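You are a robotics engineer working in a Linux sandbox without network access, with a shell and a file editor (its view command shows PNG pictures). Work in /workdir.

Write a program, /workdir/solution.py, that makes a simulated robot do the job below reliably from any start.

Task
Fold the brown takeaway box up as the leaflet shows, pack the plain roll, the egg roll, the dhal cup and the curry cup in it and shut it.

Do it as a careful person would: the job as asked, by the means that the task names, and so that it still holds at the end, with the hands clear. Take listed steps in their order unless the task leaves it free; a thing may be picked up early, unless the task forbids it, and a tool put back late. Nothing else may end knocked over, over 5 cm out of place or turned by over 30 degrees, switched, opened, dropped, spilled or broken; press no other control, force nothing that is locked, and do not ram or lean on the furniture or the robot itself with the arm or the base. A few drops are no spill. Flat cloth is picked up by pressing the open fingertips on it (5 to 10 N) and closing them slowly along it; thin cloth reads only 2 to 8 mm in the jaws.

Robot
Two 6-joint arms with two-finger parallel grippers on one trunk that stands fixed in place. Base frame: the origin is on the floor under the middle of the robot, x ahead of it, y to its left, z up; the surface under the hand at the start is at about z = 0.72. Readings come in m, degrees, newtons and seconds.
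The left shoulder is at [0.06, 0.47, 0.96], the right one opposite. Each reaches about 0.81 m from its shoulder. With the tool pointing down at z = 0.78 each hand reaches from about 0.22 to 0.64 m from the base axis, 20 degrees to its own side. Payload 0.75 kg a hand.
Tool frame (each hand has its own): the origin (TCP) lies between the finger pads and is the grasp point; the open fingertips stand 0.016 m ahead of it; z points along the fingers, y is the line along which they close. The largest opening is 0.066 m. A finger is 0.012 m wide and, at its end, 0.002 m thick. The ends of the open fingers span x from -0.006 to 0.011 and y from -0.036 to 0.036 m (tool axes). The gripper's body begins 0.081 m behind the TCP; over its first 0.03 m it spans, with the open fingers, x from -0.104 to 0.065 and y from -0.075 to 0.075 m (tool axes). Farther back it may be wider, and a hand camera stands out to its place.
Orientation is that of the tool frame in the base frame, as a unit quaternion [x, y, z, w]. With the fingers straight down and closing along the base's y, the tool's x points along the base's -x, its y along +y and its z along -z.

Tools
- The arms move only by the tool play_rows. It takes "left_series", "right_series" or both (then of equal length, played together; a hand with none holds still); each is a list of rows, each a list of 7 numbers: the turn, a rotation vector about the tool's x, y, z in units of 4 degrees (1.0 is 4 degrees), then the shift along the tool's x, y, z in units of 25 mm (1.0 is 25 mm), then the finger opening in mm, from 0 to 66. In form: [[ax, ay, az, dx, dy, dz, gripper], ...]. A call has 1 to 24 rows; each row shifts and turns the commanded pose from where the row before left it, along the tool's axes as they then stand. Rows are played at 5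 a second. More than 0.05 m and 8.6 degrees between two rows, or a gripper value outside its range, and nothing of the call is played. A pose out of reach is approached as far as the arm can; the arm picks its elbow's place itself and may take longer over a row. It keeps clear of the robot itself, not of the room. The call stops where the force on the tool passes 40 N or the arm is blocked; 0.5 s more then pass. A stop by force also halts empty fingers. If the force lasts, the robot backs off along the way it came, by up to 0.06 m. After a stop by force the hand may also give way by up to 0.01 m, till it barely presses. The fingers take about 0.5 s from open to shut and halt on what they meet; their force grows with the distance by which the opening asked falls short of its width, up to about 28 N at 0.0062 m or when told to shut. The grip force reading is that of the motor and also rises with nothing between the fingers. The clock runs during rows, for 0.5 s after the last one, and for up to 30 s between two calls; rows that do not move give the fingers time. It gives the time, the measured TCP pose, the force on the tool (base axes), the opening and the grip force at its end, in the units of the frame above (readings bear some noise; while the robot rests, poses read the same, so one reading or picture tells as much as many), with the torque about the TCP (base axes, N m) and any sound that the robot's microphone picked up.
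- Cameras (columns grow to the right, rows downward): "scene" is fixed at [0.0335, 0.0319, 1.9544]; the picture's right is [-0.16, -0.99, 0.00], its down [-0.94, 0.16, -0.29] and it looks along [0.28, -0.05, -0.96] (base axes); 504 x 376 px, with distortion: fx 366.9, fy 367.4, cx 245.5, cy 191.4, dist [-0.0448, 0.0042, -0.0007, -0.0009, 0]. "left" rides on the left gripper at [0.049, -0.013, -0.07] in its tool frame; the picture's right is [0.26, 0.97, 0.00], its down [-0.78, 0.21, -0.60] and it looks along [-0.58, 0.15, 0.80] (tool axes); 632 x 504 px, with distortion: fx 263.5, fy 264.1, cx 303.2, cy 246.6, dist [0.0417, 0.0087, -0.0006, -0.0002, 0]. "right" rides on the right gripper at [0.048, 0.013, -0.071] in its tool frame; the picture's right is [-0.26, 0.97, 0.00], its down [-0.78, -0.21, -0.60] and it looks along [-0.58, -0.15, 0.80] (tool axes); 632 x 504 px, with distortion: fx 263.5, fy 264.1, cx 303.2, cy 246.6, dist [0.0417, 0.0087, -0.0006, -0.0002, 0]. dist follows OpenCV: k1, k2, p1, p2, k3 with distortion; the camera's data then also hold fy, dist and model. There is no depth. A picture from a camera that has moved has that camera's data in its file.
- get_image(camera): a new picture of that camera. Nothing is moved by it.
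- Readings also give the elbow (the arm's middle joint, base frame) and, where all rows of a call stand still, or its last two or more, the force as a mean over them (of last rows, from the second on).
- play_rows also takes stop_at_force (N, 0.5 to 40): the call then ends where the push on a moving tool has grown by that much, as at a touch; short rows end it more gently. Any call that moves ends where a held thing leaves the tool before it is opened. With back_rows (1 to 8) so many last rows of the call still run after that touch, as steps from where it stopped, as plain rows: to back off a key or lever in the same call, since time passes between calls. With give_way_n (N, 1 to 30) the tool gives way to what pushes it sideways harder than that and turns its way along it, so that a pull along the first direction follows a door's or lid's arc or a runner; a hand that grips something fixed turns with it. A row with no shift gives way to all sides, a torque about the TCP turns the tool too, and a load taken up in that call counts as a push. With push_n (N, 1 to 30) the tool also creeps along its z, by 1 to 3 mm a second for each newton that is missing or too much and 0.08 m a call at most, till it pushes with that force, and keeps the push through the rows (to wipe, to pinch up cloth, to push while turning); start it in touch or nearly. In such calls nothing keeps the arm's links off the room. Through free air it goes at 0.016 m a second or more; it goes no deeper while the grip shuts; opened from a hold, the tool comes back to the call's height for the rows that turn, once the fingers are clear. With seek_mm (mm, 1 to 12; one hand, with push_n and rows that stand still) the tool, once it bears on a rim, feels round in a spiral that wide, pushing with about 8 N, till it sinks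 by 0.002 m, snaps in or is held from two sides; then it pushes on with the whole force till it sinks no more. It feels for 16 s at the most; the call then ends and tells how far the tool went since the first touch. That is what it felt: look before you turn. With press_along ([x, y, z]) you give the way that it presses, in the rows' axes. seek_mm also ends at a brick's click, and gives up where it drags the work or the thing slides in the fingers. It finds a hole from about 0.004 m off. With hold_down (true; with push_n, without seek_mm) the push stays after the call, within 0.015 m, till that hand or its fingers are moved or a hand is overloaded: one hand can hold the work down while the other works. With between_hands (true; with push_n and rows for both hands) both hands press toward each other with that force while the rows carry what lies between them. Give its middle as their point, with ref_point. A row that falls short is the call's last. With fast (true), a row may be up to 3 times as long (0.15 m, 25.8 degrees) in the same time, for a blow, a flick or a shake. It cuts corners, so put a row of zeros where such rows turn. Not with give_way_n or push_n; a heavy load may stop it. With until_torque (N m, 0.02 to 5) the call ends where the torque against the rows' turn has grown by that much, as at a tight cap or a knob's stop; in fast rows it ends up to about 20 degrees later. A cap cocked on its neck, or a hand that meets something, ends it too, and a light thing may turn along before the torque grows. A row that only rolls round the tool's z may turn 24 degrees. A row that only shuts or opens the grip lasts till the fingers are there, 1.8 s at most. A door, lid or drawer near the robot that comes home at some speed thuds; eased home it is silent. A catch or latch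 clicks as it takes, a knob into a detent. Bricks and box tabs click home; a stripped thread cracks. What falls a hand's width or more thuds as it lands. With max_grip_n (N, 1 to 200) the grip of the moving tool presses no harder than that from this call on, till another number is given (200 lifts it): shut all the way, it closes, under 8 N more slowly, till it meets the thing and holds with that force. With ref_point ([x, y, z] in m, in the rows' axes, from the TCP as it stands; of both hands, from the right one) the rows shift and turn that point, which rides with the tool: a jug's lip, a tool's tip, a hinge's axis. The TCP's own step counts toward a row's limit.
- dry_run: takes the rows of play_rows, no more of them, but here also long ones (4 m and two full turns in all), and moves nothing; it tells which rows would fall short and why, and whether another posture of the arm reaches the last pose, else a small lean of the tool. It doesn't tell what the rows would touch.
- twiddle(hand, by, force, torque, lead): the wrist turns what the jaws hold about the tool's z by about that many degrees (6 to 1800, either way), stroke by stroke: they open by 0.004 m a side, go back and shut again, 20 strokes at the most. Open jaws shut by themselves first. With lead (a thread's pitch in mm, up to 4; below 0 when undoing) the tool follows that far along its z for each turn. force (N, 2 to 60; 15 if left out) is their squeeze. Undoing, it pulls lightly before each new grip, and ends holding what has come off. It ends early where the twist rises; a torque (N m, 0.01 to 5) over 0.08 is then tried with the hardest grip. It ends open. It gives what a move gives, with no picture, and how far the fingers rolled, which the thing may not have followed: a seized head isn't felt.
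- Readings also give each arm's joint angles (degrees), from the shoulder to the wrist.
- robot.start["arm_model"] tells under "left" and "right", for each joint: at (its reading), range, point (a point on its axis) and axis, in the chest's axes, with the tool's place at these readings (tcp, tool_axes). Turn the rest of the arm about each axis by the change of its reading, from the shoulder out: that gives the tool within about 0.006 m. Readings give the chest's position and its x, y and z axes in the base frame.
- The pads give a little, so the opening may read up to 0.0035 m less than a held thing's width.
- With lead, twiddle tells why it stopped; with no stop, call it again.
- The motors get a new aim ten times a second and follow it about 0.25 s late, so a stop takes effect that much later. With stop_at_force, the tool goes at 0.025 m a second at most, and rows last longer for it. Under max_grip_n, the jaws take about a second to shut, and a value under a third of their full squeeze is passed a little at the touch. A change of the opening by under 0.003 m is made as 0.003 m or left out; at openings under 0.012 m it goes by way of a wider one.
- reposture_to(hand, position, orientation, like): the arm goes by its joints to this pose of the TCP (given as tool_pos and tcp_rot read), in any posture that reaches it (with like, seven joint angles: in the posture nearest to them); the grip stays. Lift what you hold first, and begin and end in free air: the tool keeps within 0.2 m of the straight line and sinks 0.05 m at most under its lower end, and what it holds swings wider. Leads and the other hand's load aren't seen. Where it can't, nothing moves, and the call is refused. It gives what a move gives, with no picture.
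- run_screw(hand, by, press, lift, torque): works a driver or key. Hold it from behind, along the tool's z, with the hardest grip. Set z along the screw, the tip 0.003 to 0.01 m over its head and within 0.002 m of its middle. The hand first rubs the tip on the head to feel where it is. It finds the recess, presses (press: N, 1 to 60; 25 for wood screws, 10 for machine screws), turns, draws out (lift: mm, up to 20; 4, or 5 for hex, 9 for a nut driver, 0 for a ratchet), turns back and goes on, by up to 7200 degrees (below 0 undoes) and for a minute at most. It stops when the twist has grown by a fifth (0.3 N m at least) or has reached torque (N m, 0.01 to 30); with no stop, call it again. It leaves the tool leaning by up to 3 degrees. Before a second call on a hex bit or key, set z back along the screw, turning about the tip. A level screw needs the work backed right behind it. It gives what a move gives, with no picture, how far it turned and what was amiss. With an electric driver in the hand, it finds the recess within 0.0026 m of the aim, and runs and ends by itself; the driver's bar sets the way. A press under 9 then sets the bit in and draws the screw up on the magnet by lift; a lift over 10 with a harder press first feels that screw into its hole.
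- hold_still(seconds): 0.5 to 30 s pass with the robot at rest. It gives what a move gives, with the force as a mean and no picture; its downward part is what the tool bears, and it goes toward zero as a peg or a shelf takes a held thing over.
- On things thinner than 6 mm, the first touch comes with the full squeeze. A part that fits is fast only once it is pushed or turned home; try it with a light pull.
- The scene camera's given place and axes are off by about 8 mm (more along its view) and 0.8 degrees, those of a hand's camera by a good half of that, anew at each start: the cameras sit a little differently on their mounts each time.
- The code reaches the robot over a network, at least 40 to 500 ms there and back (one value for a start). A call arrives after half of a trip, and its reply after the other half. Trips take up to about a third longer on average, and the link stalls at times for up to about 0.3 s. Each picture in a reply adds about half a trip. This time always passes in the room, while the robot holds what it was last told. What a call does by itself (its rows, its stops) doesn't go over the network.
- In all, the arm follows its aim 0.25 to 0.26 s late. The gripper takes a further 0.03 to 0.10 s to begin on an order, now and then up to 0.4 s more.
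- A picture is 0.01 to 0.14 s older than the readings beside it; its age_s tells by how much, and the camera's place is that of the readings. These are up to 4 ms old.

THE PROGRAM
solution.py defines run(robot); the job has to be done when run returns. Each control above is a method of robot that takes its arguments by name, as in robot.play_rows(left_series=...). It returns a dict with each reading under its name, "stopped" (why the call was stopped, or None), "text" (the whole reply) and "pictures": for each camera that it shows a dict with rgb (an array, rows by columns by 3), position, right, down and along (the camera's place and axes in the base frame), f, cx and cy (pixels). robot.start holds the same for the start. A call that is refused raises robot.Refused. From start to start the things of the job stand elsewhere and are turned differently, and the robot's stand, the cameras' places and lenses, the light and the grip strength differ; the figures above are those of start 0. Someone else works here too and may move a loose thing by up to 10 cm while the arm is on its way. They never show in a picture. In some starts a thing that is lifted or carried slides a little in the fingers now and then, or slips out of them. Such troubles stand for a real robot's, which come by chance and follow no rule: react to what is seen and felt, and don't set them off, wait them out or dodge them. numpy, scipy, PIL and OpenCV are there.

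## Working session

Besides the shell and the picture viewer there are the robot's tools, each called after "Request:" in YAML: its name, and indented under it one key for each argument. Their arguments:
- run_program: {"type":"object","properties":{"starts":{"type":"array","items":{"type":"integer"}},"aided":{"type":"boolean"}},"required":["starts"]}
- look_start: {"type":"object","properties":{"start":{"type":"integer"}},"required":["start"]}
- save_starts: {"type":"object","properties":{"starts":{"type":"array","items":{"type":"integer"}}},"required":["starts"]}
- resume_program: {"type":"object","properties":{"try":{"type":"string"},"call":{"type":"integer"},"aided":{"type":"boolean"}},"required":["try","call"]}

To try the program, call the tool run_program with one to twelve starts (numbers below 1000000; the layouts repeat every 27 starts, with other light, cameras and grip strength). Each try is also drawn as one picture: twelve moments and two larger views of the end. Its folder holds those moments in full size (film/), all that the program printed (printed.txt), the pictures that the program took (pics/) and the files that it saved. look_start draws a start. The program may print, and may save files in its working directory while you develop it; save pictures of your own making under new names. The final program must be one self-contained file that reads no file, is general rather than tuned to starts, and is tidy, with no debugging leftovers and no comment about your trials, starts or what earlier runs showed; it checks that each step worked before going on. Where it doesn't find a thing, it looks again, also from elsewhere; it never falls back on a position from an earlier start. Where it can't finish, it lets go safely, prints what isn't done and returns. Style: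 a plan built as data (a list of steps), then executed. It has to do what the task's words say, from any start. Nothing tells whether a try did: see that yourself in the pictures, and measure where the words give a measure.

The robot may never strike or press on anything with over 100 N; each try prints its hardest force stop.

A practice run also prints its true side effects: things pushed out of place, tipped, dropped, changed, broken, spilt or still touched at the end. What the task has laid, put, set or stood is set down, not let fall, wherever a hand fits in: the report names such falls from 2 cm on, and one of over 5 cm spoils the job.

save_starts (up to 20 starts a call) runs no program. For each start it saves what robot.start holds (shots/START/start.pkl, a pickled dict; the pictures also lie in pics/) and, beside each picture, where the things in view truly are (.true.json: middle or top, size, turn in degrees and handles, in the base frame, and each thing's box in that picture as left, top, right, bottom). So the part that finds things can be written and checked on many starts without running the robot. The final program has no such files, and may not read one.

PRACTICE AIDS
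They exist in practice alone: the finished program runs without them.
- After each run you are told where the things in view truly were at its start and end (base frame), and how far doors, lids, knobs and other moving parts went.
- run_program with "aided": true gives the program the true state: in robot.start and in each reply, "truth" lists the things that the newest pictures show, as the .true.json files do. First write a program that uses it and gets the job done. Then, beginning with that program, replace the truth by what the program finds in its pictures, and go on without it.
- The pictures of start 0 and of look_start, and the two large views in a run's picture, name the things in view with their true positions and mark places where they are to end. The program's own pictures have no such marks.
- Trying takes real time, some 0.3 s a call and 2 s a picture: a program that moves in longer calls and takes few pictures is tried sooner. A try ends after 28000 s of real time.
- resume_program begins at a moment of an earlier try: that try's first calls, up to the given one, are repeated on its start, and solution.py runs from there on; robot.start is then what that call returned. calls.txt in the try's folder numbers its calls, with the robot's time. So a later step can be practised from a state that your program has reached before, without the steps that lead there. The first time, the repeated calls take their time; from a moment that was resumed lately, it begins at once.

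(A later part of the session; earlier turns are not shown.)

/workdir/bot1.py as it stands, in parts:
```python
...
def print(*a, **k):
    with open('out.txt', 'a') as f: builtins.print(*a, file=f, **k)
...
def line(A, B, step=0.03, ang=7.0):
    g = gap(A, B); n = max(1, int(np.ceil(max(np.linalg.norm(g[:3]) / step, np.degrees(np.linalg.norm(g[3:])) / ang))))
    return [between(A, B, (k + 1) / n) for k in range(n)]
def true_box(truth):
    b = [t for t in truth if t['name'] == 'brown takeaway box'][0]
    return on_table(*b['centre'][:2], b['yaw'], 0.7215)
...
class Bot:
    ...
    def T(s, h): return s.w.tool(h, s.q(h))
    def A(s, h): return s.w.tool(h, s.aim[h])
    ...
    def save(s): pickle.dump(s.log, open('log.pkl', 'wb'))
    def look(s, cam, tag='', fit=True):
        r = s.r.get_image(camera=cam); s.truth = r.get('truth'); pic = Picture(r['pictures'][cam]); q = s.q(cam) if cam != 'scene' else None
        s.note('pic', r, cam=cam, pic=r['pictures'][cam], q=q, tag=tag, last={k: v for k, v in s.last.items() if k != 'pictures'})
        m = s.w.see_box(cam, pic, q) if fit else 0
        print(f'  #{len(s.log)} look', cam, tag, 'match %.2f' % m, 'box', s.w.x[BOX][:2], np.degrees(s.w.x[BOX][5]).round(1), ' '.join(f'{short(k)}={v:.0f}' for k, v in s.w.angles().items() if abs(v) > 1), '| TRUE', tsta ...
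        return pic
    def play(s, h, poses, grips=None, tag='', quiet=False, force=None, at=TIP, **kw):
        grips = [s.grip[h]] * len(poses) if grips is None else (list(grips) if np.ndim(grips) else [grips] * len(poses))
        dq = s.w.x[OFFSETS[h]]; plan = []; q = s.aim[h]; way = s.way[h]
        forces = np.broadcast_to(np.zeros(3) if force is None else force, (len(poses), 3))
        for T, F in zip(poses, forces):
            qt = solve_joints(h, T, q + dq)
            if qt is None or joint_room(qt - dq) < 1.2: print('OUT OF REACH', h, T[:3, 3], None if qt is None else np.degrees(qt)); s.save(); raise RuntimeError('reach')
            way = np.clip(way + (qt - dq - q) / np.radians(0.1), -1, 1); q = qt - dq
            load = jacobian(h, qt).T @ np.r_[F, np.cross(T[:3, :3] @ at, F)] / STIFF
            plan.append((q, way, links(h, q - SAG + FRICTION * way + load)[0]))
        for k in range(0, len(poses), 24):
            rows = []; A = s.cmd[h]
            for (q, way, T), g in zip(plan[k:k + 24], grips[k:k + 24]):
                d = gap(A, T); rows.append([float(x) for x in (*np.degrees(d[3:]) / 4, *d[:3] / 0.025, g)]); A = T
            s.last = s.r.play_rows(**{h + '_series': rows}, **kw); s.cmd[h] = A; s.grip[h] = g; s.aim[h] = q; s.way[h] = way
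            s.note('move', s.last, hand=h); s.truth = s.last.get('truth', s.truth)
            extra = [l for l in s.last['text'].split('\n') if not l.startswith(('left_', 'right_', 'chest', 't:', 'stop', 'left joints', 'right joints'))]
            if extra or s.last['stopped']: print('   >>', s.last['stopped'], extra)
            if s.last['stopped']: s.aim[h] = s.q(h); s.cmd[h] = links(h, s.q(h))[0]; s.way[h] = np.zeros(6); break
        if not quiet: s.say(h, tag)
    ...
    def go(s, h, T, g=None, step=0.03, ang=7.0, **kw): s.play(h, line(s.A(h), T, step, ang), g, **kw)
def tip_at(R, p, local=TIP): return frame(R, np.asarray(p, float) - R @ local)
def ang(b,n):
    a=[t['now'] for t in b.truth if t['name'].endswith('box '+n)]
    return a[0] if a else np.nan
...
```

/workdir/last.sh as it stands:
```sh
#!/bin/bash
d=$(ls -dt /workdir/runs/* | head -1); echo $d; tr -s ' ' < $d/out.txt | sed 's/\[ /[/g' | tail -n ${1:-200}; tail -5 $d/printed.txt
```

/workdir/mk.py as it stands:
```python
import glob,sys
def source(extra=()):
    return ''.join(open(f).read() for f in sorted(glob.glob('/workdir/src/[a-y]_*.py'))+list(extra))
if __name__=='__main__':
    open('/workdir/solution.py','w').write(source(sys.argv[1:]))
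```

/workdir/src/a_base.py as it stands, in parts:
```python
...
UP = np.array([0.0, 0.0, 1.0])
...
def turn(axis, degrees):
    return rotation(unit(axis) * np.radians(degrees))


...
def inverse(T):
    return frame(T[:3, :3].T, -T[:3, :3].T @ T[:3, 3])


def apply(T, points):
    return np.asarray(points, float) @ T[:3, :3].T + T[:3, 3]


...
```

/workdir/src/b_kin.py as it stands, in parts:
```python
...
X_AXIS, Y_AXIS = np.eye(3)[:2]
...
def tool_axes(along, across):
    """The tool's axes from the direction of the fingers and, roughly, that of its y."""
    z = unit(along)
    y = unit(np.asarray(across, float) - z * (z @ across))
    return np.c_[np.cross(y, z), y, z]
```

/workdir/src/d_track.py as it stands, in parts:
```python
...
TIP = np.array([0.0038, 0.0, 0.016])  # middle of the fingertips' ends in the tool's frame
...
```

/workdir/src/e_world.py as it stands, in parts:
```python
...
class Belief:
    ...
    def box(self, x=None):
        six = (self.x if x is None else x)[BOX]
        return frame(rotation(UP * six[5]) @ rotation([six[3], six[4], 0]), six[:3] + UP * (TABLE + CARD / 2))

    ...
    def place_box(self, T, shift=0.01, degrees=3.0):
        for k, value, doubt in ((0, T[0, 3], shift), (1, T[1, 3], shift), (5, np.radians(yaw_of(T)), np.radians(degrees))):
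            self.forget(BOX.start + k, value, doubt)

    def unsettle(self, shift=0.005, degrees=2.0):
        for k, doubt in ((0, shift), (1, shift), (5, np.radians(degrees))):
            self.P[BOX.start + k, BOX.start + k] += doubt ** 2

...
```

Request:
run_program:
  starts: [0]
  aided: true

```text
start 0: the program ran to its end; ended at 36 s after 23 calls; force stops 0; side effects: order box right side is still touched; picture: runs/018_start0/film.png
truly, at the start (base frame, m): brown takeaway box middle [0.371, 0.312, 0.721], turned 9.0 degrees; plain roll middle [0.619, 0.075, 0.733], turned 6.0 degrees; brown takeaway box inside top [0.371, 0.314, 0.723], turned 9.0 degrees; egg roll middle [0.47, -0.033, 0.733], turned -77.0 degrees; dhal cup middle [0.456, 0.054, 0.734], turned -112.0 degrees; curry cup middle [0.315, 0.034, 0.734], turned -126.0 degrees; brown takeaway box back wall middle [0.354, 0.419, 0.721], turned to -0.0 degrees (shut 90.0, open 0.0); brown takeaway box right back ear middle [0.476, 0.438, 0.721], turned to 0.0 degrees (shut 90.0, open 0.0); brown takeaway box right side middle [0.493, 0.332, 0.721], turned to 0.0 degrees (shut 90.0, open 0.0); brown takeaway box left back ear middle [0.233, 0.399, 0.721], turned to 0.0 degrees (shut 90.0, open 0.0); brown takeaway box left side middle [0.25, 0.293, 0.721], turned to -0.0 degrees (shut 90.0, open 0.0); brown takeaway box lid middle [0.338, 0.521, 0.721], turned to -0.0 degrees (shut 90.0, open 0.0); brown takeaway box front wall middle [0.388, 0.205, 0.721], turned to -0.0 degrees (shut 90.0, open 0.0); brown takeaway box right lid wing middle [0.448, 0.542, 0.721], turned to 0.0 degrees (shut 90.0, open 0.0); brown takeaway box wall top middle [0.393, 0.176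, 0.721], turned to -0.0 degrees (shut 90.0, open 0.0); brown takeaway box right front ear middle [0.51, 0.226, 0.721], turned to -0.0 degrees (shut 90.0, open 0.0)
truly, at the end (base frame, m): brown takeaway box middle [0.373, 0.312, 0.722], turned 10.0 degrees; plain roll middle [0.619, 0.075, 0.733], turned 6.0 degrees; brown takeaway box inside top [0.373, 0.314, 0.723], turned 10.0 degrees; egg roll middle [0.47, -0.033, 0.733], turned -77.0 degrees; dhal cup middle [0.456, 0.054, 0.734], turned -112.0 degrees; curry cup middle [0.315, 0.034, 0.734], turned -126.0 degrees; brown takeaway box right side middle [0.495, 0.333, 0.721], turned to -0.0 degrees (shut 90.0, open 0.0); brown takeaway box right front ear middle [0.513, 0.227, 0.722], turned to 0.5 degrees (shut 90.0, open 0.0); brown takeaway box right back ear middle [0.476, 0.439, 0.722], turned to 0.0 degrees (shut 90.0, open 0.0); brown takeaway box front wall middle [0.392, 0.205, 0.722], turned to 0.0 degrees (shut 90.0, open 0.0); brown takeaway box back wall middle [0.355, 0.419, 0.722], turned to 0.0 degrees (shut 90.0, open 0.0); brown takeaway box wall top middle [0.397, 0.176, 0.722], turned to -0.0 degrees (shut 90.0, open 0.0); brown takeaway box inner wall middle [0.402, 0.147, 0.722], turned to -0.0 degrees (shut 90.0, open 0.0); brown takeaway box left side middle [0.252, 0.291, 0.722], turned to 0.0 degrees (shut 90.0, open 0.0); brown takeaway box lid middle [0.338, 0.52, 0.722], turned to -0.0 degrees (shut 90.0, open 0.0); brown takeaway box left front ear middle [0.27, 0.185, 0.722], turned to 0.0 degrees (shut 90.0, open 0.0)
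truly, parts that move: brown takeaway box back wall turns from 90 (shut) to 0 (open) degrees: -0 at the start, -0 to -0 on the way, 0 at the end; brown takeaway box right back ear turns from 90 (shut) to 0 (open) degrees: 0 at the start, 0 to 0 on the way, 0 at the end; brown takeaway box right side turns from 90 (shut) to 0 (open) degrees: 0 at the start, 0 to 5.7 on the way, -0 at the end; brown takeaway box left back ear turns from 90 (shut) to 0 (open) degrees: 0 at the start, 0 to 0 on the way, 0 at the end; brown takeaway box left side turns from 90 (shut) to 0 (open) degrees: -0 at the start, -0 to -0 on the way, 0 at the end; brown takeaway box lid turns from 90 (shut) to 0 (open) degrees: -0 at the start, -0 to -0 on the way, -0 at the end; brown takeaway box front wall turns from 90 (shut) to 0 (open) degrees: -0 at the start, -0 to -0 on the way, 0 at the end; brown takeaway box right lid wing turns from 90 (shut) to 0 (open) degrees: 0 at the start, 0 to 0.1 on the way, 0.1 at the end
```

```bash
cd /workdir && ./last.sh
```

```text
/workdir/runs/018_start0
 #1 look left match 0.91 box [0.3708 0.3121] 9.0 | TRUE box=[0.371, 0.312, 0.721],9.0,tilt0
 #3 look left match 0.82 box [0.3702 0.3123] 9.1 | TRUE box=[0.371, 0.312, 0.721],9.0,tilt0
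 #5 look left match 0.97 box [0.3701 0.3123] 9.1 | TRUE box=[0.371, 0.312, 0.721],9.0,tilt0
 t touch RS 0.0 w 0.0658 0.1 A [88.3 5.8] B [153.7 -1.3] F [-6.9 3. 4.5] Ty -0.02
 t -6 RS 0.0 w 0.0658 0.0 A [88.3 5. ] B [153.7 -2.1] F [1.3 -1.6 9.4] Ty -0.47
 t -5 RS 0.0 w 0.066 0.1 A [88.4 3.9] B [154.2 -1.4] F [5.7 -3.3 11.1] Ty -0.32
 t -4 RS 0.0 w 0.066 0.1 A [87.9 2.5] B [153.8 -1.8] F [7.2 -1.8 10.3] Ty -0.35
 t -3 RS 0.0 w 0.066 0.1 A [87.9 1.2] B [153.9 -2. ] F [6.4 -1. 9.6] Ty -0.32
 t -2 RS 0.0 w 0.0653 0.0 A [87.7 1.3] B [152.9 -1.1] F [5.8 -1.6 11.2] Ty 0.37
 t -1 RS 0.0 w 0.0653 0.2 A [87.7 1.1] B [153. 0.2] F [8.4 -2.7 10.4] Ty 0.46
 t 0 RS 0.0 w 0.0653 0.1 A [87.8 1.2] B [153.1 1.3] F [8.1 -2.6 11.1] Ty 0.43
 t -1 RS 0.0 w 0.0653 0.1 A [87.2 0.9] B [152.5 -0.4] F [0.1 -0.8 17.3] Ty 0.44
 t -2 RS 0.0 w 0.0658 0.1 A [87.6 1. ] B [153.3 -1.7] F [-1.9 0.7 19.5] Ty 0.57
 t -3 RS 0.0 w 0.0656 0.0 A [87.6 1.5] B [153.1 -2.2] F [-4.5 1.1 19.3] Ty -0.64
 t closed RS 0.0 w 0.0519 12.4 A [97.2 1.2] B [149. -1.6] F [1.9 -0.4 15.4] Ty 0.04
 t -1 RS 2.1 w 0.0469 12.7 A [101.6 1.3] B [148.5 0.6] F [8. -1.8 9.7] Ty 0.46
 t 1 RS 2.9 w 0.0442 12.7 A [104.1 1.1] B [148.3 1.7] F [8.2 -1. 10.1] Ty 0.43
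 t 4 RS 5.7 w 0.0442 12.9 A [103.5 1.4] B [147.7 4.1] F [8. -2.7 10.2] Ty 0.43
 t 8 RS 0.0 w 0.0119 0.0 A [107.5 1.3] B [119.3 2.7] F [-1.9 1.9 10.5] Ty 0.03
 #23 look left match 0.00 box [0.3701 0.3123] 9.1 | TRUE RFE=0 box=[0.371, 0.312, 0.722],10.0,tilt0
```

```bash
cd /workdir && cat > t6.py <<'EOF'
def run(robot):
    b=Bot(robot); h='left'; w=b.w
    w.place_box(true_box(b.truth),0.001,0.4)
    b.look(h)
    B=w.box()
    R=tool_axes(-UP,Y_AXIS)
    b.go(h,B@tip_at(R,[0.05,0.1,0.10]),quiet=True); b.look(h)
    b.go(h,B@tip_at(R,[0.1,0.13,0.04]),quiet=True); b.look(h)
    B=w.box()
    def rep(t):
        Bt=true_box(b.truth); M=inverse(B)@b.T(h); g=b.last['left_width']
        print('   t',t,'w',g,b.last['left_gripper_force'],'tip',(1000*apply(M,TIP)).round(1),'F',(Bt[:3,:3].T@b.last['left_force']).round(1),'T',(Bt[:3,:3].T@b.last['left_wrist_torque']).round(2),'box',(1000*apply(inverse(B),Bt[:3,3]))[:2].round(0))
    for name,p in (('table',np.array([0.19,0.13,-0.0015])),('card',np.array([0.05,0.21,0.0015]))):
        b.go(h,B@tip_at(R,p+[0,0,0.015]),66,quiet=True); rep(name)
        kw=dict(force=-24*UP,quiet=True)
        b.go(h,B@tip_at(R,p+[0,0,0.001]),66,step=0.005,quiet=True)
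        b.play(h,[B@tip_at(R,p)]*3,66,**kw); rep('press')
        for g in (58,50,42,50,58): b.play(h,[B@tip_at(R,p)]*3,g,**kw); rep(g)
        for dx in (0.015,0.03,0.015,0,-0.015):
            b.go(h,B@tip_at(R,p+[dx,0,0]),step=0.005,**kw); rep(('x',dx))
        b.go(h,B@tip_at(R,p+[0,0,0.015]),quiet=True)
    for dx in (0.03,0): b.go(h,B@tip_at(R,p+[dx,0,0.015]),step=0.005,quiet=True); rep(('air',dx))
    for g in (50,42,50): b.play(h,[b.A(h)]*3,g,quiet=True); rep(g)
    b.save()
EOF
python3 mk.py bot1.py t6.py
```

```text
(no output)
```

Request:
run_program:
  starts: [0]
  aided: true

```text
start 0: the program ran to its end; ended at 61 s after 38 calls; force stops 3, the hardest at 42 N; side effects: none; picture: runs/019_start0/film.png
truly, at the start (base frame, m): brown takeaway box middle [0.371, 0.312, 0.721], turned 9.0 degrees; plain roll middle [0.619, 0.075, 0.733], turned 6.0 degrees; brown takeaway box inside top [0.371, 0.314, 0.723], turned 9.0 degrees; egg roll middle [0.47, -0.033, 0.733], turned -77.0 degrees; dhal cup middle [0.456, 0.054, 0.734], turned -112.0 degrees; curry cup middle [0.315, 0.034, 0.734], turned -126.0 degrees; brown takeaway box back wall middle [0.354, 0.419, 0.721], turned to -0.0 degrees (shut 90.0, open 0.0); brown takeaway box right back ear middle [0.476, 0.438, 0.721], turned to 0.0 degrees (shut 90.0, open 0.0); brown takeaway box right side middle [0.493, 0.332, 0.721], turned to 0.0 degrees (shut 90.0, open 0.0); brown takeaway box left back ear middle [0.233, 0.399, 0.721], turned to 0.0 degrees (shut 90.0, open 0.0); brown takeaway box left side middle [0.25, 0.293, 0.721], turned to -0.0 degrees (shut 90.0, open 0.0); brown takeaway box lid middle [0.338, 0.521, 0.721], turned to -0.0 degrees (shut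 90.0, open 0.0); brown takeaway box front wall middle [0.388, 0.205, 0.721], turned to -0.0 degrees (shut 90.0, open 0.0); brown takeaway box right lid wing middle [0.448, 0.542, 0.721], turned to 0.0 degrees (shut 90.0, open 0.0); brown takeaway box wall top middle [0.393, 0.176, 0.721], turned to -0.0 degrees (shut 90.0, open 0.0); brown takeaway box right front ear middle [0.51, 0.226, 0.721], turned to -0.0 degrees (shut 90.0, open 0.0)
truly, at the end (base frame, m): brown takeaway box middle [0.364, 0.302, 0.722], turned 11.0 degrees; plain roll middle [0.619, 0.075, 0.733], turned 6.0 degrees; brown takeaway box inside top [0.364, 0.303, 0.723], turned 11.0 degrees; egg roll middle [0.47, -0.033, 0.733], turned -77.0 degrees; dhal cup middle [0.456, 0.054, 0.734], turned -112.0 degrees; curry cup middle [0.315, 0.034, 0.734], turned -126.0 degrees; brown takeaway box right lid wing middle [0.435, 0.533, 0.722], turned to 0.1 degrees (shut 90.0, open 0.0); brown takeaway box lid middle [0.326, 0.509, 0.721], turned to 0.0 degrees (shut 90.0, open 0.0); brown takeaway box lid flap middle [0.307, 0.606, 0.722], turned to 0.1 degrees (shut 90.0, open 0.0); brown takeaway box right back ear middle [0.465, 0.43, 0.722], turned to 0.0 degrees (shut 90.0, open 0.0); brown takeaway box back wall middle [0.344, 0.408, 0.722], turned to -0.0 degrees (shut 90.0, open 0.0); brown takeaway box left lid wing middle [0.214, 0.492, 0.722], turned to 0.1 degrees (shut 90.0, open 0.0); brown takeaway box left back ear middle [0.224, 0.385, 0.722], turned to 0.0 degrees (shut 90.0, open 0.0); brown takeaway box right side middle [0.485, 0.324, 0.722], turned to 0.0 degrees (shut 90.0, open 0.0); blue tub lid middle [0.395, 0.76, 0.736], turned 0.0 degrees; brown takeaway box left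 side middle [0.243, 0.279, 0.722], turned to 0.0 degrees (shut 90.0, open 0.0)
truly, parts that move: brown takeaway box back wall turns from 90 (shut) to 0 (open) degrees: -0 at the start, -0.1 to -0 on the way, -0 at the end; brown takeaway box right back ear turns from 90 (shut) to 0 (open) degrees: 0 at the start, 0 to 0 on the way, 0 at the end; brown takeaway box right side turns from 90 (shut) to 0 (open) degrees: 0 at the start, 0 to 0 on the way, 0 at the end; brown takeaway box left back ear turns from 90 (shut) to 0 (open) degrees: 0 at the start, 0 to 0 on the way, 0 at the end; brown takeaway box left side turns from 90 (shut) to 0 (open) degrees: -0 at the start, -0 to -0 on the way, 0 at the end; brown takeaway box lid turns from 90 (shut) to 0 (open) degrees: -0 at the start, -0 to -0 on the way, 0 at the end; brown takeaway box front wall turns from 90 (shut) to 0 (open) degrees: -0 at the start, -0 to -0 on the way, -0 at the end; brown takeaway box right lid wing turns from 90 (shut) to 0 (open) degrees: 0 at the start, 0 to 0.1 on the way, 0.1 at the end
```

```bash
cd /workdir && ./last.sh
```

```text
/workdir/runs/019_start0
 #1 look left match 0.91 box [0.3708 0.3121] 9.0 | TRUE box=[0.371, 0.312, 0.721],9.0,tilt0
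 #3 look left match 0.94 box [0.3706 0.3121] 9.1 | TRUE box=[0.371, 0.312, 0.721],9.0,tilt0
 #5 look left match 0.65 box [0.3702 0.312 ] 9.4 | TRUE box=[0.371, 0.312, 0.721],9.0,tilt0
 t table w 0.066 0.1 tip [186.9 128.4 13.3] F [-7.2 0.5 1.7] T [-0.01 -0.07 0.1 ] box [1. -0.]
 t press w 0.0658 0.0 tip [189.7 129.5 -2.8] F [-0.4 -1.5 20.7] T [0.74 0.07 0.05] box [1. -0.]
 t 58 w 0.0579 0.3 tip [189.5 133.5 -3.7] F [-0.9 0.7 22.6] T [0.69 0.06 0.14] box [1. -0.]
 t 50 w 0.0499 0.5 tip [190.3 136.8 -3.3] F [-4.6 2.4 21.2] T [0.14 -0.1 -0.1 ] box [1. -0.]
 t 42 w 0.0427 1.7 tip [190.2 138.5 -3.2] F [-1.1 1.7 22.7] T [0.45 0.08 -0.06] box [1. -0.]
 >> None ["left hand out of reach, approached as far as the arm can: row 1 (row 1: the arm can't take that pose from this posture; short by 0.0 m and 3.0 degrees)"]
 t 50 w 0.0497 0.0 tip [190.5 139.8 -2.4] F [1.3 0.6 1.1] T [0.03 0.04 -0.01] box [1. -0.]
 t 58 w 0.0579 0.0 tip [190. 139.3 -2.8] F [1. -1. -1.2] T [0.06 0.05 0.01] box [1. -0.]
 >> stopped in row 3 (left hand): the force on the tool passed its limit at 40 N (the readings are from after the stop); the commanded pose is now the measured one []
 t ('x', 0.015) w 0.0579 0.0 tip [190.6 138.4 -2.7] F [1. -1.1 5.1] T [-0.23 0.19 -0.1 ] box [1. -0.]
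 >> stopped in row 6 (left hand): the force on the tool passed its limit at 42 N (the readings are from after the stop); the commanded pose is now the measured one []
 t ('x', 0.03) w 0.0576 0.1 tip [190.9 139. -3.1] F [1.4 -0.2 6.1] T [-0.22 0.06 -0.23] box [1. -0.]
 >> stopped in row 4 (left hand): the force on the tool passed its limit at 40 N (the readings are from after the stop); the commanded pose is now the measured one []
 t ('x', 0.015) w 0.0576 0.0 tip [191.1 138.3 -2.7] F [1.3 0.4 5.3] T [-0.27 0.07 -0.14] box [1. -0.]
 t ('x', 0) w 0.0581 0.5 tip [190.9 138.4 -3.1] F [8.9 1.6 10.7] T [0.35 0.1 -0.1 ] box [1. -0.]
 t ('x', -0.015) w 0.0579 0.7 tip [179.2 135.1 -2.5] F [12.5 0.9 9.3] T [0.3 0.19 -0.18] box [1. -0.]
 t card w 0.0658 0.0 tip [50.4 208.5 18.2] F [5.6 -1.4 -3. ] T [-0. 0.05 0.04] box [1. -0.]
 t press w 0.0658 0.1 tip [51.6 209.8 1. ] F [1.4 -0.4 21.4] T [0.66 0.25 0.06] box [1. -0.]
 t 58 w 0.0581 0.0 tip [51.5 212.5 0.4] F [1.4 1.7 19.2] T [0.55 0.25 -0.15] box [1. -1.]
 t 50 w 0.0506 1.9 tip [51. 214.5 0.5] F [2.1 3.4 21.8] T [0.71 0.27 -0.05] box [0. -3.]
 t 42 w 0.0425 2.9 tip [50.9 216.2 0.5] F [0.3 4.8 18.7] T [0.54 0.09 -0.07] box [0. -5.]
 t 50 w 0.0495 0.0 tip [51. 216. 1.1] F [1.1 -0.4 0.6] T [0.01 0.05 0.04] box [0. -3.]
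 t 58 w 0.0574 0.0 tip [51. 216.4 1.1] F [0.8 -0.3 0.8] T [-0.03 0.1 -0.06] box [0. -3.]
 t ('x', 0.015) w 0.0583 2.0 tip [52.1 216.1 0.1] F [-15.1 4.1 31.7] T [0.98 0.07 0.12] box [1. -3.]
 t ('x', 0.03) w 0.0576 0.1 tip [65.6 215. 0.2] F [-16.7 1.6 32.9] T [0.97 0.05 0.27] box [15. -5.]
 t ('x', 0.015) w 0.0579 0.7 tip [64.7 214.1 1.1] F [6.5 2.3 7.2] T [0.28 0.16 -0.02] box [14. -5.]
 t ('x', 0) w 0.0576 0.0 tip [49.9 211.6 0.8] F [7.2 1. 7.7] T [0.29 0.11 -0.08] box [4. -8.]
 t ('x', -0.015) w 0.0574 0.0 tip [36.4 210.7 1.2] F [7.2 -0.2 7. ] T [0.28 0.09 0.01] box [-7. -9.]
 t ('air', 0.03) w 0.0574 0.2 tip [80. 210.1 18.2] F [-4.8 1. 1.4] T [-0.03 -0.04 -0.04] box [-8. -9.]
 t ('air', 0) w 0.0574 0.1 tip [51. 209.7 18.2] F [4.9 -0.2 -4.1] T [0.02 0.09 0.03] box [-8. -9.]
 t 50 w 0.0506 0.1 tip [50.9 209.5 17.9] F [5. -0.1 -3.9] T [-0.01 0.09 0. ] box [-8. -9.]
 t 42 w 0.0416 0.0 tip [49.8 209.7 17.9] F [0.6 0.1 -2.1] T [-0.05 -0.05 0. ] box [-8. -9.]
 t 50 w 0.0506 0.0 tip [49.8 209.7 17.9] F [3.4 -0.6 -3.9] T [0.03 0.07 0. ] box [-8. -9.]
```

```bash
cd /workdir
cat > t6.py <<'EOF'
def run(robot):
    b=Bot(robot); h='left'; w=b.w
    w.place_box(true_box(b.truth),0.001,0.4)
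    b.look(h)
    B=w.box()
    R=tool_axes(-UP,X_AXIS)   # +y finger toward +x of the box
    b.go(h,B@tip_at(R,[0.1,0,0.10]),quiet=True); b.look(h)
    b.go(h,B@tip_at(R,[0.122,0,0.03]),quiet=True); b.look(h)
    def rep(t):
        Bt=true_box(b.truth); M=inverse(Bt)@b.T(h); g=b.last['left_width']
        print('   t',t,'RS',ang(b,'right side'),'w',g,b.last['left_gripper_force'],'A',(1000*apply(M,TIP+[0,-g/2,0]))[::2].round(1),'B',(1000*apply(M,TIP+[0,g/2,0]))[::2].round(1),'F',(Bt[:3,:3].T@b.last['left_force']).round(1),'Ty',(Bt[:3,:3].T@b.last['left_wrist_torque'])[1].round(2))
    for P,sq in ((30,14),(32,19)):
        B=w.box()
        def A_at(t,x,z,g): return B@tip_at(turn(Y_AXIS,-t)@R,[x,0,z],TIP+[0,-g/2000,0])
        x=0.090; kw=dict(force=-P*UP,at=TIP+[0,-0.026,0],quiet=True); t0=-2
        b.go(h,A_at(t0,x,0.015,66),66,step=0.01,quiet=True)
        b.go(h,A_at(t0,x,0.002,66),step=0.004,quiet=True)
        b.play(h,[A_at(t0,x,0.001,66)]*3,66,**kw); rep('press')
        b.play(h,[A_at(t0-.5,0.0965,0.001,52)]*6,0,max_grip_n=sq,**kw); rep('closed')
        for t in (0,4,8,12,17,22,28,35,42,49,56):
            b.play(h,[A_at(t,0.0965,0.001,52)],0,**kw); rep(t)
            if b.last['left_width']<0.04: break
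        else: break
        b.go(h,B@tip_at(R,[0.122,0,0.04]),b.last['left_width']*1000,quiet=True); b.play(h,[b.A(h)]*2,66,quiet=True); w.unsettle(); b.look(h)
    b.save()
EOF
python3 mk.py bot1.py t6.py
```

```text
(no output)
```

Request:
run_program:
  starts: [0]
  aided: true

```text
start 0: the program crashed; ended at 20 s after 15 calls; force stops 0; side effects: order box is still touched; picture: runs/020_start0/film.png
truly, at the start (base frame, m): brown takeaway box middle [0.371, 0.312, 0.721], turned 9.0 degrees; plain roll middle [0.619, 0.075, 0.733], turned 6.0 degrees; brown takeaway box inside top [0.371, 0.314, 0.723], turned 9.0 degrees; egg roll middle [0.47, -0.033, 0.733], turned -77.0 degrees; dhal cup middle [0.456, 0.054, 0.734], turned -112.0 degrees; curry cup middle [0.315, 0.034, 0.734], turned -126.0 degrees; brown takeaway box back wall middle [0.354, 0.419, 0.721], turned to -0.0 degrees (shut 90.0, open 0.0); brown takeaway box right back ear middle [0.476, 0.438, 0.721], turned to 0.0 degrees (shut 90.0, open 0.0); brown takeaway box right side middle [0.493, 0.332, 0.721], turned to 0.0 degrees (shut 90.0, open 0.0); brown takeaway box left back ear middle [0.233, 0.399, 0.721], turned to 0.0 degrees (shut 90.0, open 0.0); brown takeaway box left side middle [0.25, 0.293, 0.721], turned to -0.0 degrees (shut 90.0, open 0.0); brown takeaway box lid middle [0.338, 0.521, 0.721], turned to -0.0 degrees (shut 90.0, open 0.0); brown takeaway box front wall middle [0.388, 0.205, 0.721], turned to -0.0 degrees (shut 90.0, open 0.0); brown takeaway box right lid wing middle [0.448, 0.542, 0.721], turned to 0.0 degrees (shut 90.0, open 0.0); brown takeaway box wall top middle [0.393, 0.176, 0.721], turned to -0.0 degrees (shut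 90.0, open 0.0); brown takeaway box right front ear middle [0.51, 0.226, 0.721], turned to -0.0 degrees (shut 90.0, open 0.0)
truly, at the end (base frame, m): brown takeaway box middle [0.376, 0.313, 0.721], turned 10.0 degrees; plain roll middle [0.619, 0.075, 0.733], turned 6.0 degrees; brown takeaway box inside top [0.375, 0.315, 0.723], turned 10.0 degrees; egg roll middle [0.47, -0.033, 0.733], turned -77.0 degrees; dhal cup middle [0.456, 0.054, 0.734], turned -112.0 degrees; curry cup middle [0.315, 0.034, 0.734], turned -126.0 degrees; brown takeaway box right side middle [0.497, 0.334, 0.723], turned to 2.4 degrees (shut 90.0, open 0.0); brown takeaway box right front ear middle [0.515, 0.228, 0.723], turned to 0.0 degrees (shut 90.0, open 0.0); brown takeaway box front wall middle [0.394, 0.206, 0.722], turned to 0.1 degrees (shut 90.0, open 0.0); brown takeaway box back wall middle [0.357, 0.42, 0.721], turned to 0.0 degrees (shut 90.0, open 0.0); brown takeaway box wall top middle [0.4, 0.177, 0.722], turned to 0.0 degrees (shut 90.0, open 0.0); brown takeaway box inner wall middle [0.405, 0.148, 0.722], turned to 0.0 degrees (shut 90.0, open 0.0); brown takeaway box right lid wing middle [0.45, 0.544, 0.722], turned to 0.0 degrees (shut 90.0, open 0.0); brown takeaway box left side middle [0.254, 0.292, 0.721], turned to 0.0 degrees (shut 90.0, open 0.0); brown takeaway box lid middle [0.339, 0.521, 0.722], turned to -0.0 degrees (shut 90.0, open 0.0); brown takeaway box left front ear middle [0.273, 0.186, 0.722], turned to 0.1 degrees (shut 90.0, open 0.0)
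truly, parts that move: brown takeaway box back wall turns from 90 (shut) to 0 (open) degrees: -0 at the start, -0 to -0 on the way, 0 at the end; brown takeaway box right back ear turns from 90 (shut) to 0 (open) degrees: 0 at the start, 0 to 0 on the way, 0 at the end; brown takeaway box right side turns from 90 (shut) to 0 (open) degrees: 0 at the start, 0 to 16.4 on the way, 2.4 at the end; brown takeaway box left back ear turns from 90 (shut) to 0 (open) degrees: 0 at the start, 0 to 0 on the way, 0 at the end; brown takeaway box left side turns from 90 (shut) to 0 (open) degrees: -0 at the start, -0 to -0 on the way, 0 at the end; brown takeaway box lid turns from 90 (shut) to 0 (open) degrees: -0 at the start, -0 to -0 on the way, -0 at the end; brown takeaway box front wall turns from 90 (shut) to 0 (open) degrees: -0 at the start, -0 to 0.1 on the way, 0.1 at the end; brown takeaway box right lid wing turns from 90 (shut) to 0 (open) degrees: 0 at the start, 0 to 0 on the way, 0 at the end
Traceback (most recent call last):
  File "solution.py", line 574, in run
    b.go(h,B@tip_at(R,[0.122,0,0.04]),b.last['left_width']*1000,quiet=True); b.play(h,[b.A(h)]*2,66,quiet=True); w.unsettle(); b.look(h)
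    ~~~~^^^^^^^^^^^^^^^^^^^^^^^^^^^^^^^^^^^^^^^^^^^^^^^^^^^^^^^^^^^^^^^^^^^
  File "solution.py", line 535, in go
    def go(s, h, T, g=None, step=0.03, ang=7.0, **kw): s.play(h, line(s.A(h), T, step, ang), g, **kw)
                                                       ~~~~~~^^^^^^^^^^^^^^^^^^^^^^^^^^^^^^^^^^^^^^^^
  File "solution.py", line 526, in play
    s.last = s.r.play_rows(**{h + '_series': rows}, **kw); s.cmd[h] = A; s.grip[h] = g; s.aim[h] = q; s.way[h] = way
             ~~~~~~~~~~~~~^^^^^^^^^^^^^^^^^^^^^^^^^^^^^^^
Refused: row 1 steps farther than a row can; nothing moved
```

```bash
cd /workdir && ./last.sh
```

```text
/workdir/runs/020_start0
 #1 look left match 0.92 box [0.3708 0.3121] 9.0 | TRUE box=[0.371, 0.312, 0.721],9.0,tilt0
 #3 look left match 0.82 box [0.3702 0.3124] 9.0 | TRUE box=[0.371, 0.312, 0.721],9.0,tilt0
 #5 look left match 0.97 box [0.3701 0.3124] 9.1 | TRUE box=[0.371, 0.312, 0.721],9.0,tilt0
 t press RS 0.0 w 0.066 0.0 A [90.8 1.1] B [156.8 -1.4] F [1.4 -1.3 28.5] Ty 1.23
 t closed RS 0.0 w 0.0579 13.6 A [91.3 1. ] B [149.2 -1.9] F [-4. 1.6 26.7] Ty 0.48
 t 0 RS 3.3 w 0.0576 13.8 A [91.1 1.1] B [148.7 1.2] F [4.3 -2.1 19. ] Ty 0.71
 t 4 RS 7.8 w 0.0574 12.7 A [91.6 1.7] B [148.8 5.9] F [5.5 -2. 20.3] Ty 0.71
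 t 8 RS 11.8 w 0.0574 12.3 A [91.8 2.1] B [148.6 10. ] F [7.8 -3.6 16.4] Ty 0.6
 t 12 RS 16.4 w 0.0572 13.4 A [91.5 1.8] B [147.4 13.8] F [7.4 -3.5 17.5] Ty 0.7
 t 17 RS 2.4 w 0.0282 0.1 A [94.1 2.2] B [121.3 9.8] F [-2.2 -0.2 18.1] Ty 0.21
    return self._answer()
           ~~~~~~~~~~~~^^
Refused: row 1 steps farther than a row can; nothing moved
```

```bash
cd /workdir && python3 - <<'EOF'
s=open('bot1.py').read()
old=s[s.index("        for k in range(0, len(poses), 24):"):s.index("            rows = []; A = s.cmd[h]")]
new="""        fine = []; A = s.cmd[h]
        for (q, way, T), g in zip(plan, grips):
            fine += [((q, way, C), g) for C in line(A, T, 0.048, 8.4)]; A = T
        plan, grips = zip(*fine)
        for k in range(0, len(plan), 24):
"""
s=s.replace(old,new)
open('bot1.py','w').write(s)
EOF
sed -i 's/((30,14),(32,19))/((30,14),(30,14),(32,19))/' t6.py; python3 mk.py bot1.py t6.py
```

```text
(no output)
```

Request:
run_program:
  starts: [0]
  aided: true

```text
start 0: the program ran to its end; ended at 45 s after 33 calls; force stops 0; side effects: order box is still touched; order box right side is still touched; picture: runs/021_start0/film.png
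truly, at the start (base frame, m): brown takeaway box middle [0.371, 0.312, 0.721], turned 9.0 degrees; plain roll middle [0.619, 0.075, 0.733], turned 6.0 degrees; brown takeaway box inside top [0.371, 0.314, 0.723], turned 9.0 degrees; egg roll middle [0.47, -0.033, 0.733], turned -77.0 degrees; dhal cup middle [0.456, 0.054, 0.734], turned -112.0 degrees; curry cup middle [0.315, 0.034, 0.734], turned -126.0 degrees; brown takeaway box back wall middle [0.354, 0.419, 0.721], turned to -0.0 degrees (shut 90.0, open 0.0); brown takeaway box right back ear middle [0.476, 0.438, 0.721], turned to 0.0 degrees (shut 90.0, open 0.0); brown takeaway box right side middle [0.493, 0.332, 0.721], turned to 0.0 degrees (shut 90.0, open 0.0); brown takeaway box left back ear middle [0.233, 0.399, 0.721], turned to 0.0 degrees (shut 90.0, open 0.0); brown takeaway box left side middle [0.25, 0.293, 0.721], turned to -0.0 degrees (shut 90.0, open 0.0); brown takeaway box lid middle [0.338, 0.521, 0.721], turned to -0.0 degrees (shut 90.0, open 0.0); brown takeaway box front wall middle [0.388, 0.205, 0.721], turned to -0.0 degrees (shut 90.0, open 0.0); brown takeaway box right lid wing middle [0.448, 0.542, 0.721], turned to 0.0 degrees (shut 90.0, open 0.0); brown takeaway box wall top middle [0.393, 0.176, 0.721], turned to -0.0 degrees (shut 90.0, open 0.0); brown takeaway box right front ear middle [0.51, 0.226, 0.721], turned to -0.0 degrees (shut 90.0, open 0.0)
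truly, at the end (base frame, m): brown takeaway box middle [0.37, 0.313, 0.721], turned 10.0 degrees; plain roll middle [0.619, 0.075, 0.733], turned 6.0 degrees; brown takeaway box inside top [0.37, 0.315, 0.723], turned 10.0 degrees; egg roll middle [0.47, -0.033, 0.733], turned -77.0 degrees; dhal cup middle [0.456, 0.054, 0.734], turned -112.0 degrees; curry cup middle [0.315, 0.034, 0.734], turned -126.0 degrees; brown takeaway box right side middle [0.478, 0.333, 0.745], turned to 59.6 degrees (shut 90.0, open 0.0); brown takeaway box right front ear middle [0.497, 0.227, 0.744], turned to 0.0 degrees (shut 90.0, open 0.0); brown takeaway box right back ear middle [0.459, 0.439, 0.744], turned to 0.0 degrees (shut 90.0, open 0.0); brown takeaway box front wall middle [0.389, 0.207, 0.722], turned to 0.0 degrees (shut 90.0, open 0.0); brown takeaway box back wall middle [0.351, 0.42, 0.722], turned to 0.0 degrees (shut 90.0, open 0.0); brown takeaway box wall top middle [0.395, 0.177, 0.722], turned to 0.0 degrees (shut 90.0, open 0.0); brown takeaway box inner wall middle [0.4, 0.148, 0.722], turned to 0.0 degrees (shut 90.0, open 0.0); brown takeaway box right lid wing middle [0.442, 0.545, 0.722], turned to 0.0 degrees (shut 90.0, open 0.0); brown takeaway box left side middle [0.249, 0.291, 0.722], turned to 0.0 degrees (shut 90.0, open 0.0); brown takeaway box lid middle [0.332, 0.521, 0.722], turned to -0.0 degrees (shut 90.0, open 0.0)
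truly, parts that move: brown takeaway box back wall turns from 90 (shut) to 0 (open) degrees: -0 at the start, -0 to -0 on the way, 0 at the end; brown takeaway box right back ear turns from 90 (shut) to 0 (open) degrees: 0 at the start, 0 to 0 on the way, 0 at the end; brown takeaway box right side turns from 90 (shut) to 0 (open) degrees: 0 at the start, 0 to 59.6 on the way, 59.6 at the end; brown takeaway box left back ear turns from 90 (shut) to 0 (open) degrees: 0 at the start, 0 to 0 on the way, 0 at the end; brown takeaway box left side turns from 90 (shut) to 0 (open) degrees: -0 at the start, -0 to -0 on the way, 0 at the end; brown takeaway box lid turns from 90 (shut) to 0 (open) degrees: -0 at the start, -0 to -0 on the way, -0 at the end; brown takeaway box front wall turns from 90 (shut) to 0 (open) degrees: -0 at the start, -0 to -0 on the way, 0 at the end; brown takeaway box right lid wing turns from 90 (shut) to 0 (open) degrees: 0 at the start, 0 to 0 on the way, 0 at the end
```

```bash
cd /workdir && ./last.sh
```

```text
/workdir/runs/021_start0
 #1 look left match 0.91 box [0.3708 0.3121] 9.0 | TRUE box=[0.371, 0.312, 0.721],9.0,tilt0
 #3 look left match 0.82 box [0.3702 0.3123] 9.1 | TRUE box=[0.371, 0.312, 0.721],9.0,tilt0
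 #5 look left match 0.97 box [0.37 0.3124] 9.1 | TRUE box=[0.371, 0.312, 0.721],9.0,tilt0
 t press RS 0.0 w 0.066 0.0 A [91.1 1.2] B [157. -1.2] F [1.9 -1.8 28.8] Ty 1.26
 t closed RS -0.0 w 0.0581 13.5 A [90.8 0.7] B [148.8 -2.1] F [-4.5 1.8 27. ] Ty 0.29
 t 0 RS 3.1 w 0.0581 13.0 A [91. 1.3] B [149.1 1.2] F [3.6 -1.5 19.4] Ty 0.72
 t 4 RS 7.5 w 0.0579 12.5 A [90.6 1.1] B [148.4 5. ] F [5.3 -2.1 18. ] Ty 0.69
 t 8 RS 11.7 w 0.0576 12.5 A [90.8 1.4] B [147.9 9.1] F [6.2 -3. 18.6] Ty 0.72
 t 12 RS 16.6 w 0.0572 13.6 A [91.2 2. ] B [147.2 14.1] F [6.5 -1.6 20.1] Ty 0.69
 t 17 RS 21.4 w 0.057 11.8 A [90.9 1.7] B [145.4 18.2] F [6.7 -3.2 18.1] Ty 0.6
 t 22 RS 4.6 w 0.0216 0.0 A [94.3 1.8] B [114.5 9.4] F [-1.8 -0.7 16.2] Ty 0.18
 #18 look left match 0.90 box [0.3737 0.3154] 9.5 | TRUE RS=5 box=[0.374, 0.314, 0.722],10.0,tilt0
 t press RS 4.6 w 0.066 1.6 A [90.6 0.4] B [156.5 -1.9] F [1.3 -2.3 29.5] Ty 1.22
 t closed RS 4.6 w 0.0561 12.2 A [92.4 0.4] B [148.5 -2.5] F [-6.1 1.6 26.9] Ty 0.2
 t 0 RS 7.7 w 0.0561 11.5 A [92. 0.7] B [148.1 0.5] F [5. -3. 18.8] Ty 0.66
 t 4 RS 12.0 w 0.0559 13.8 A [92.4 1.2] B [148.2 4.9] F [4.8 -1.5 17.9] Ty 0.64
 t 8 RS 16.4 w 0.0557 13.5 A [92. 0.9] B [147.2 8.5] F [6. -2.3 18.5] Ty 0.64
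 t 12 RS 20.8 w 0.0554 12.4 A [92.4 1.4] B [146.6 12.8] F [5. -2.7 18.8] Ty 0.67
 t 17 RS 23.0 w 0.0502 6.8 A [97.8 2.1] B [145.9 16.6] F [5.7 -3.9 15.7] Ty 0.5
 t 22 RS 27.6 w 0.0497 13.9 A [97.9 1.5] B [144.2 19.6] F [5.9 -3.4 18.1] Ty 0.57
 t 28 RS 33.1 w 0.0495 12.0 A [98.2 2.1] B [142.2 24.8] F [4.2 -2. 15.6] Ty 0.42
 t 35 RS 40.0 w 0.0493 12.3 A [97.5 2.4] B [138.3 30.1] F [5.7 -2.3 16.6] Ty 0.35
 t 42 RS 46.5 w 0.0491 14.0 A [98. 3.2] B [135.1 35.3] F [1.4 -1.2 28.4] Ty 0.53
 t 49 RS 52.9 w 0.0488 13.8 A [97.8 2.8] B [131. 38.6] F [1.2 -1.5 30.2] Ty 0.52
 t 56 RS 59.6 w 0.0488 13.8 A [97.2 3.1] B [125.8 42.6] F [-1. -1.3 31.1] Ty 0.42
```

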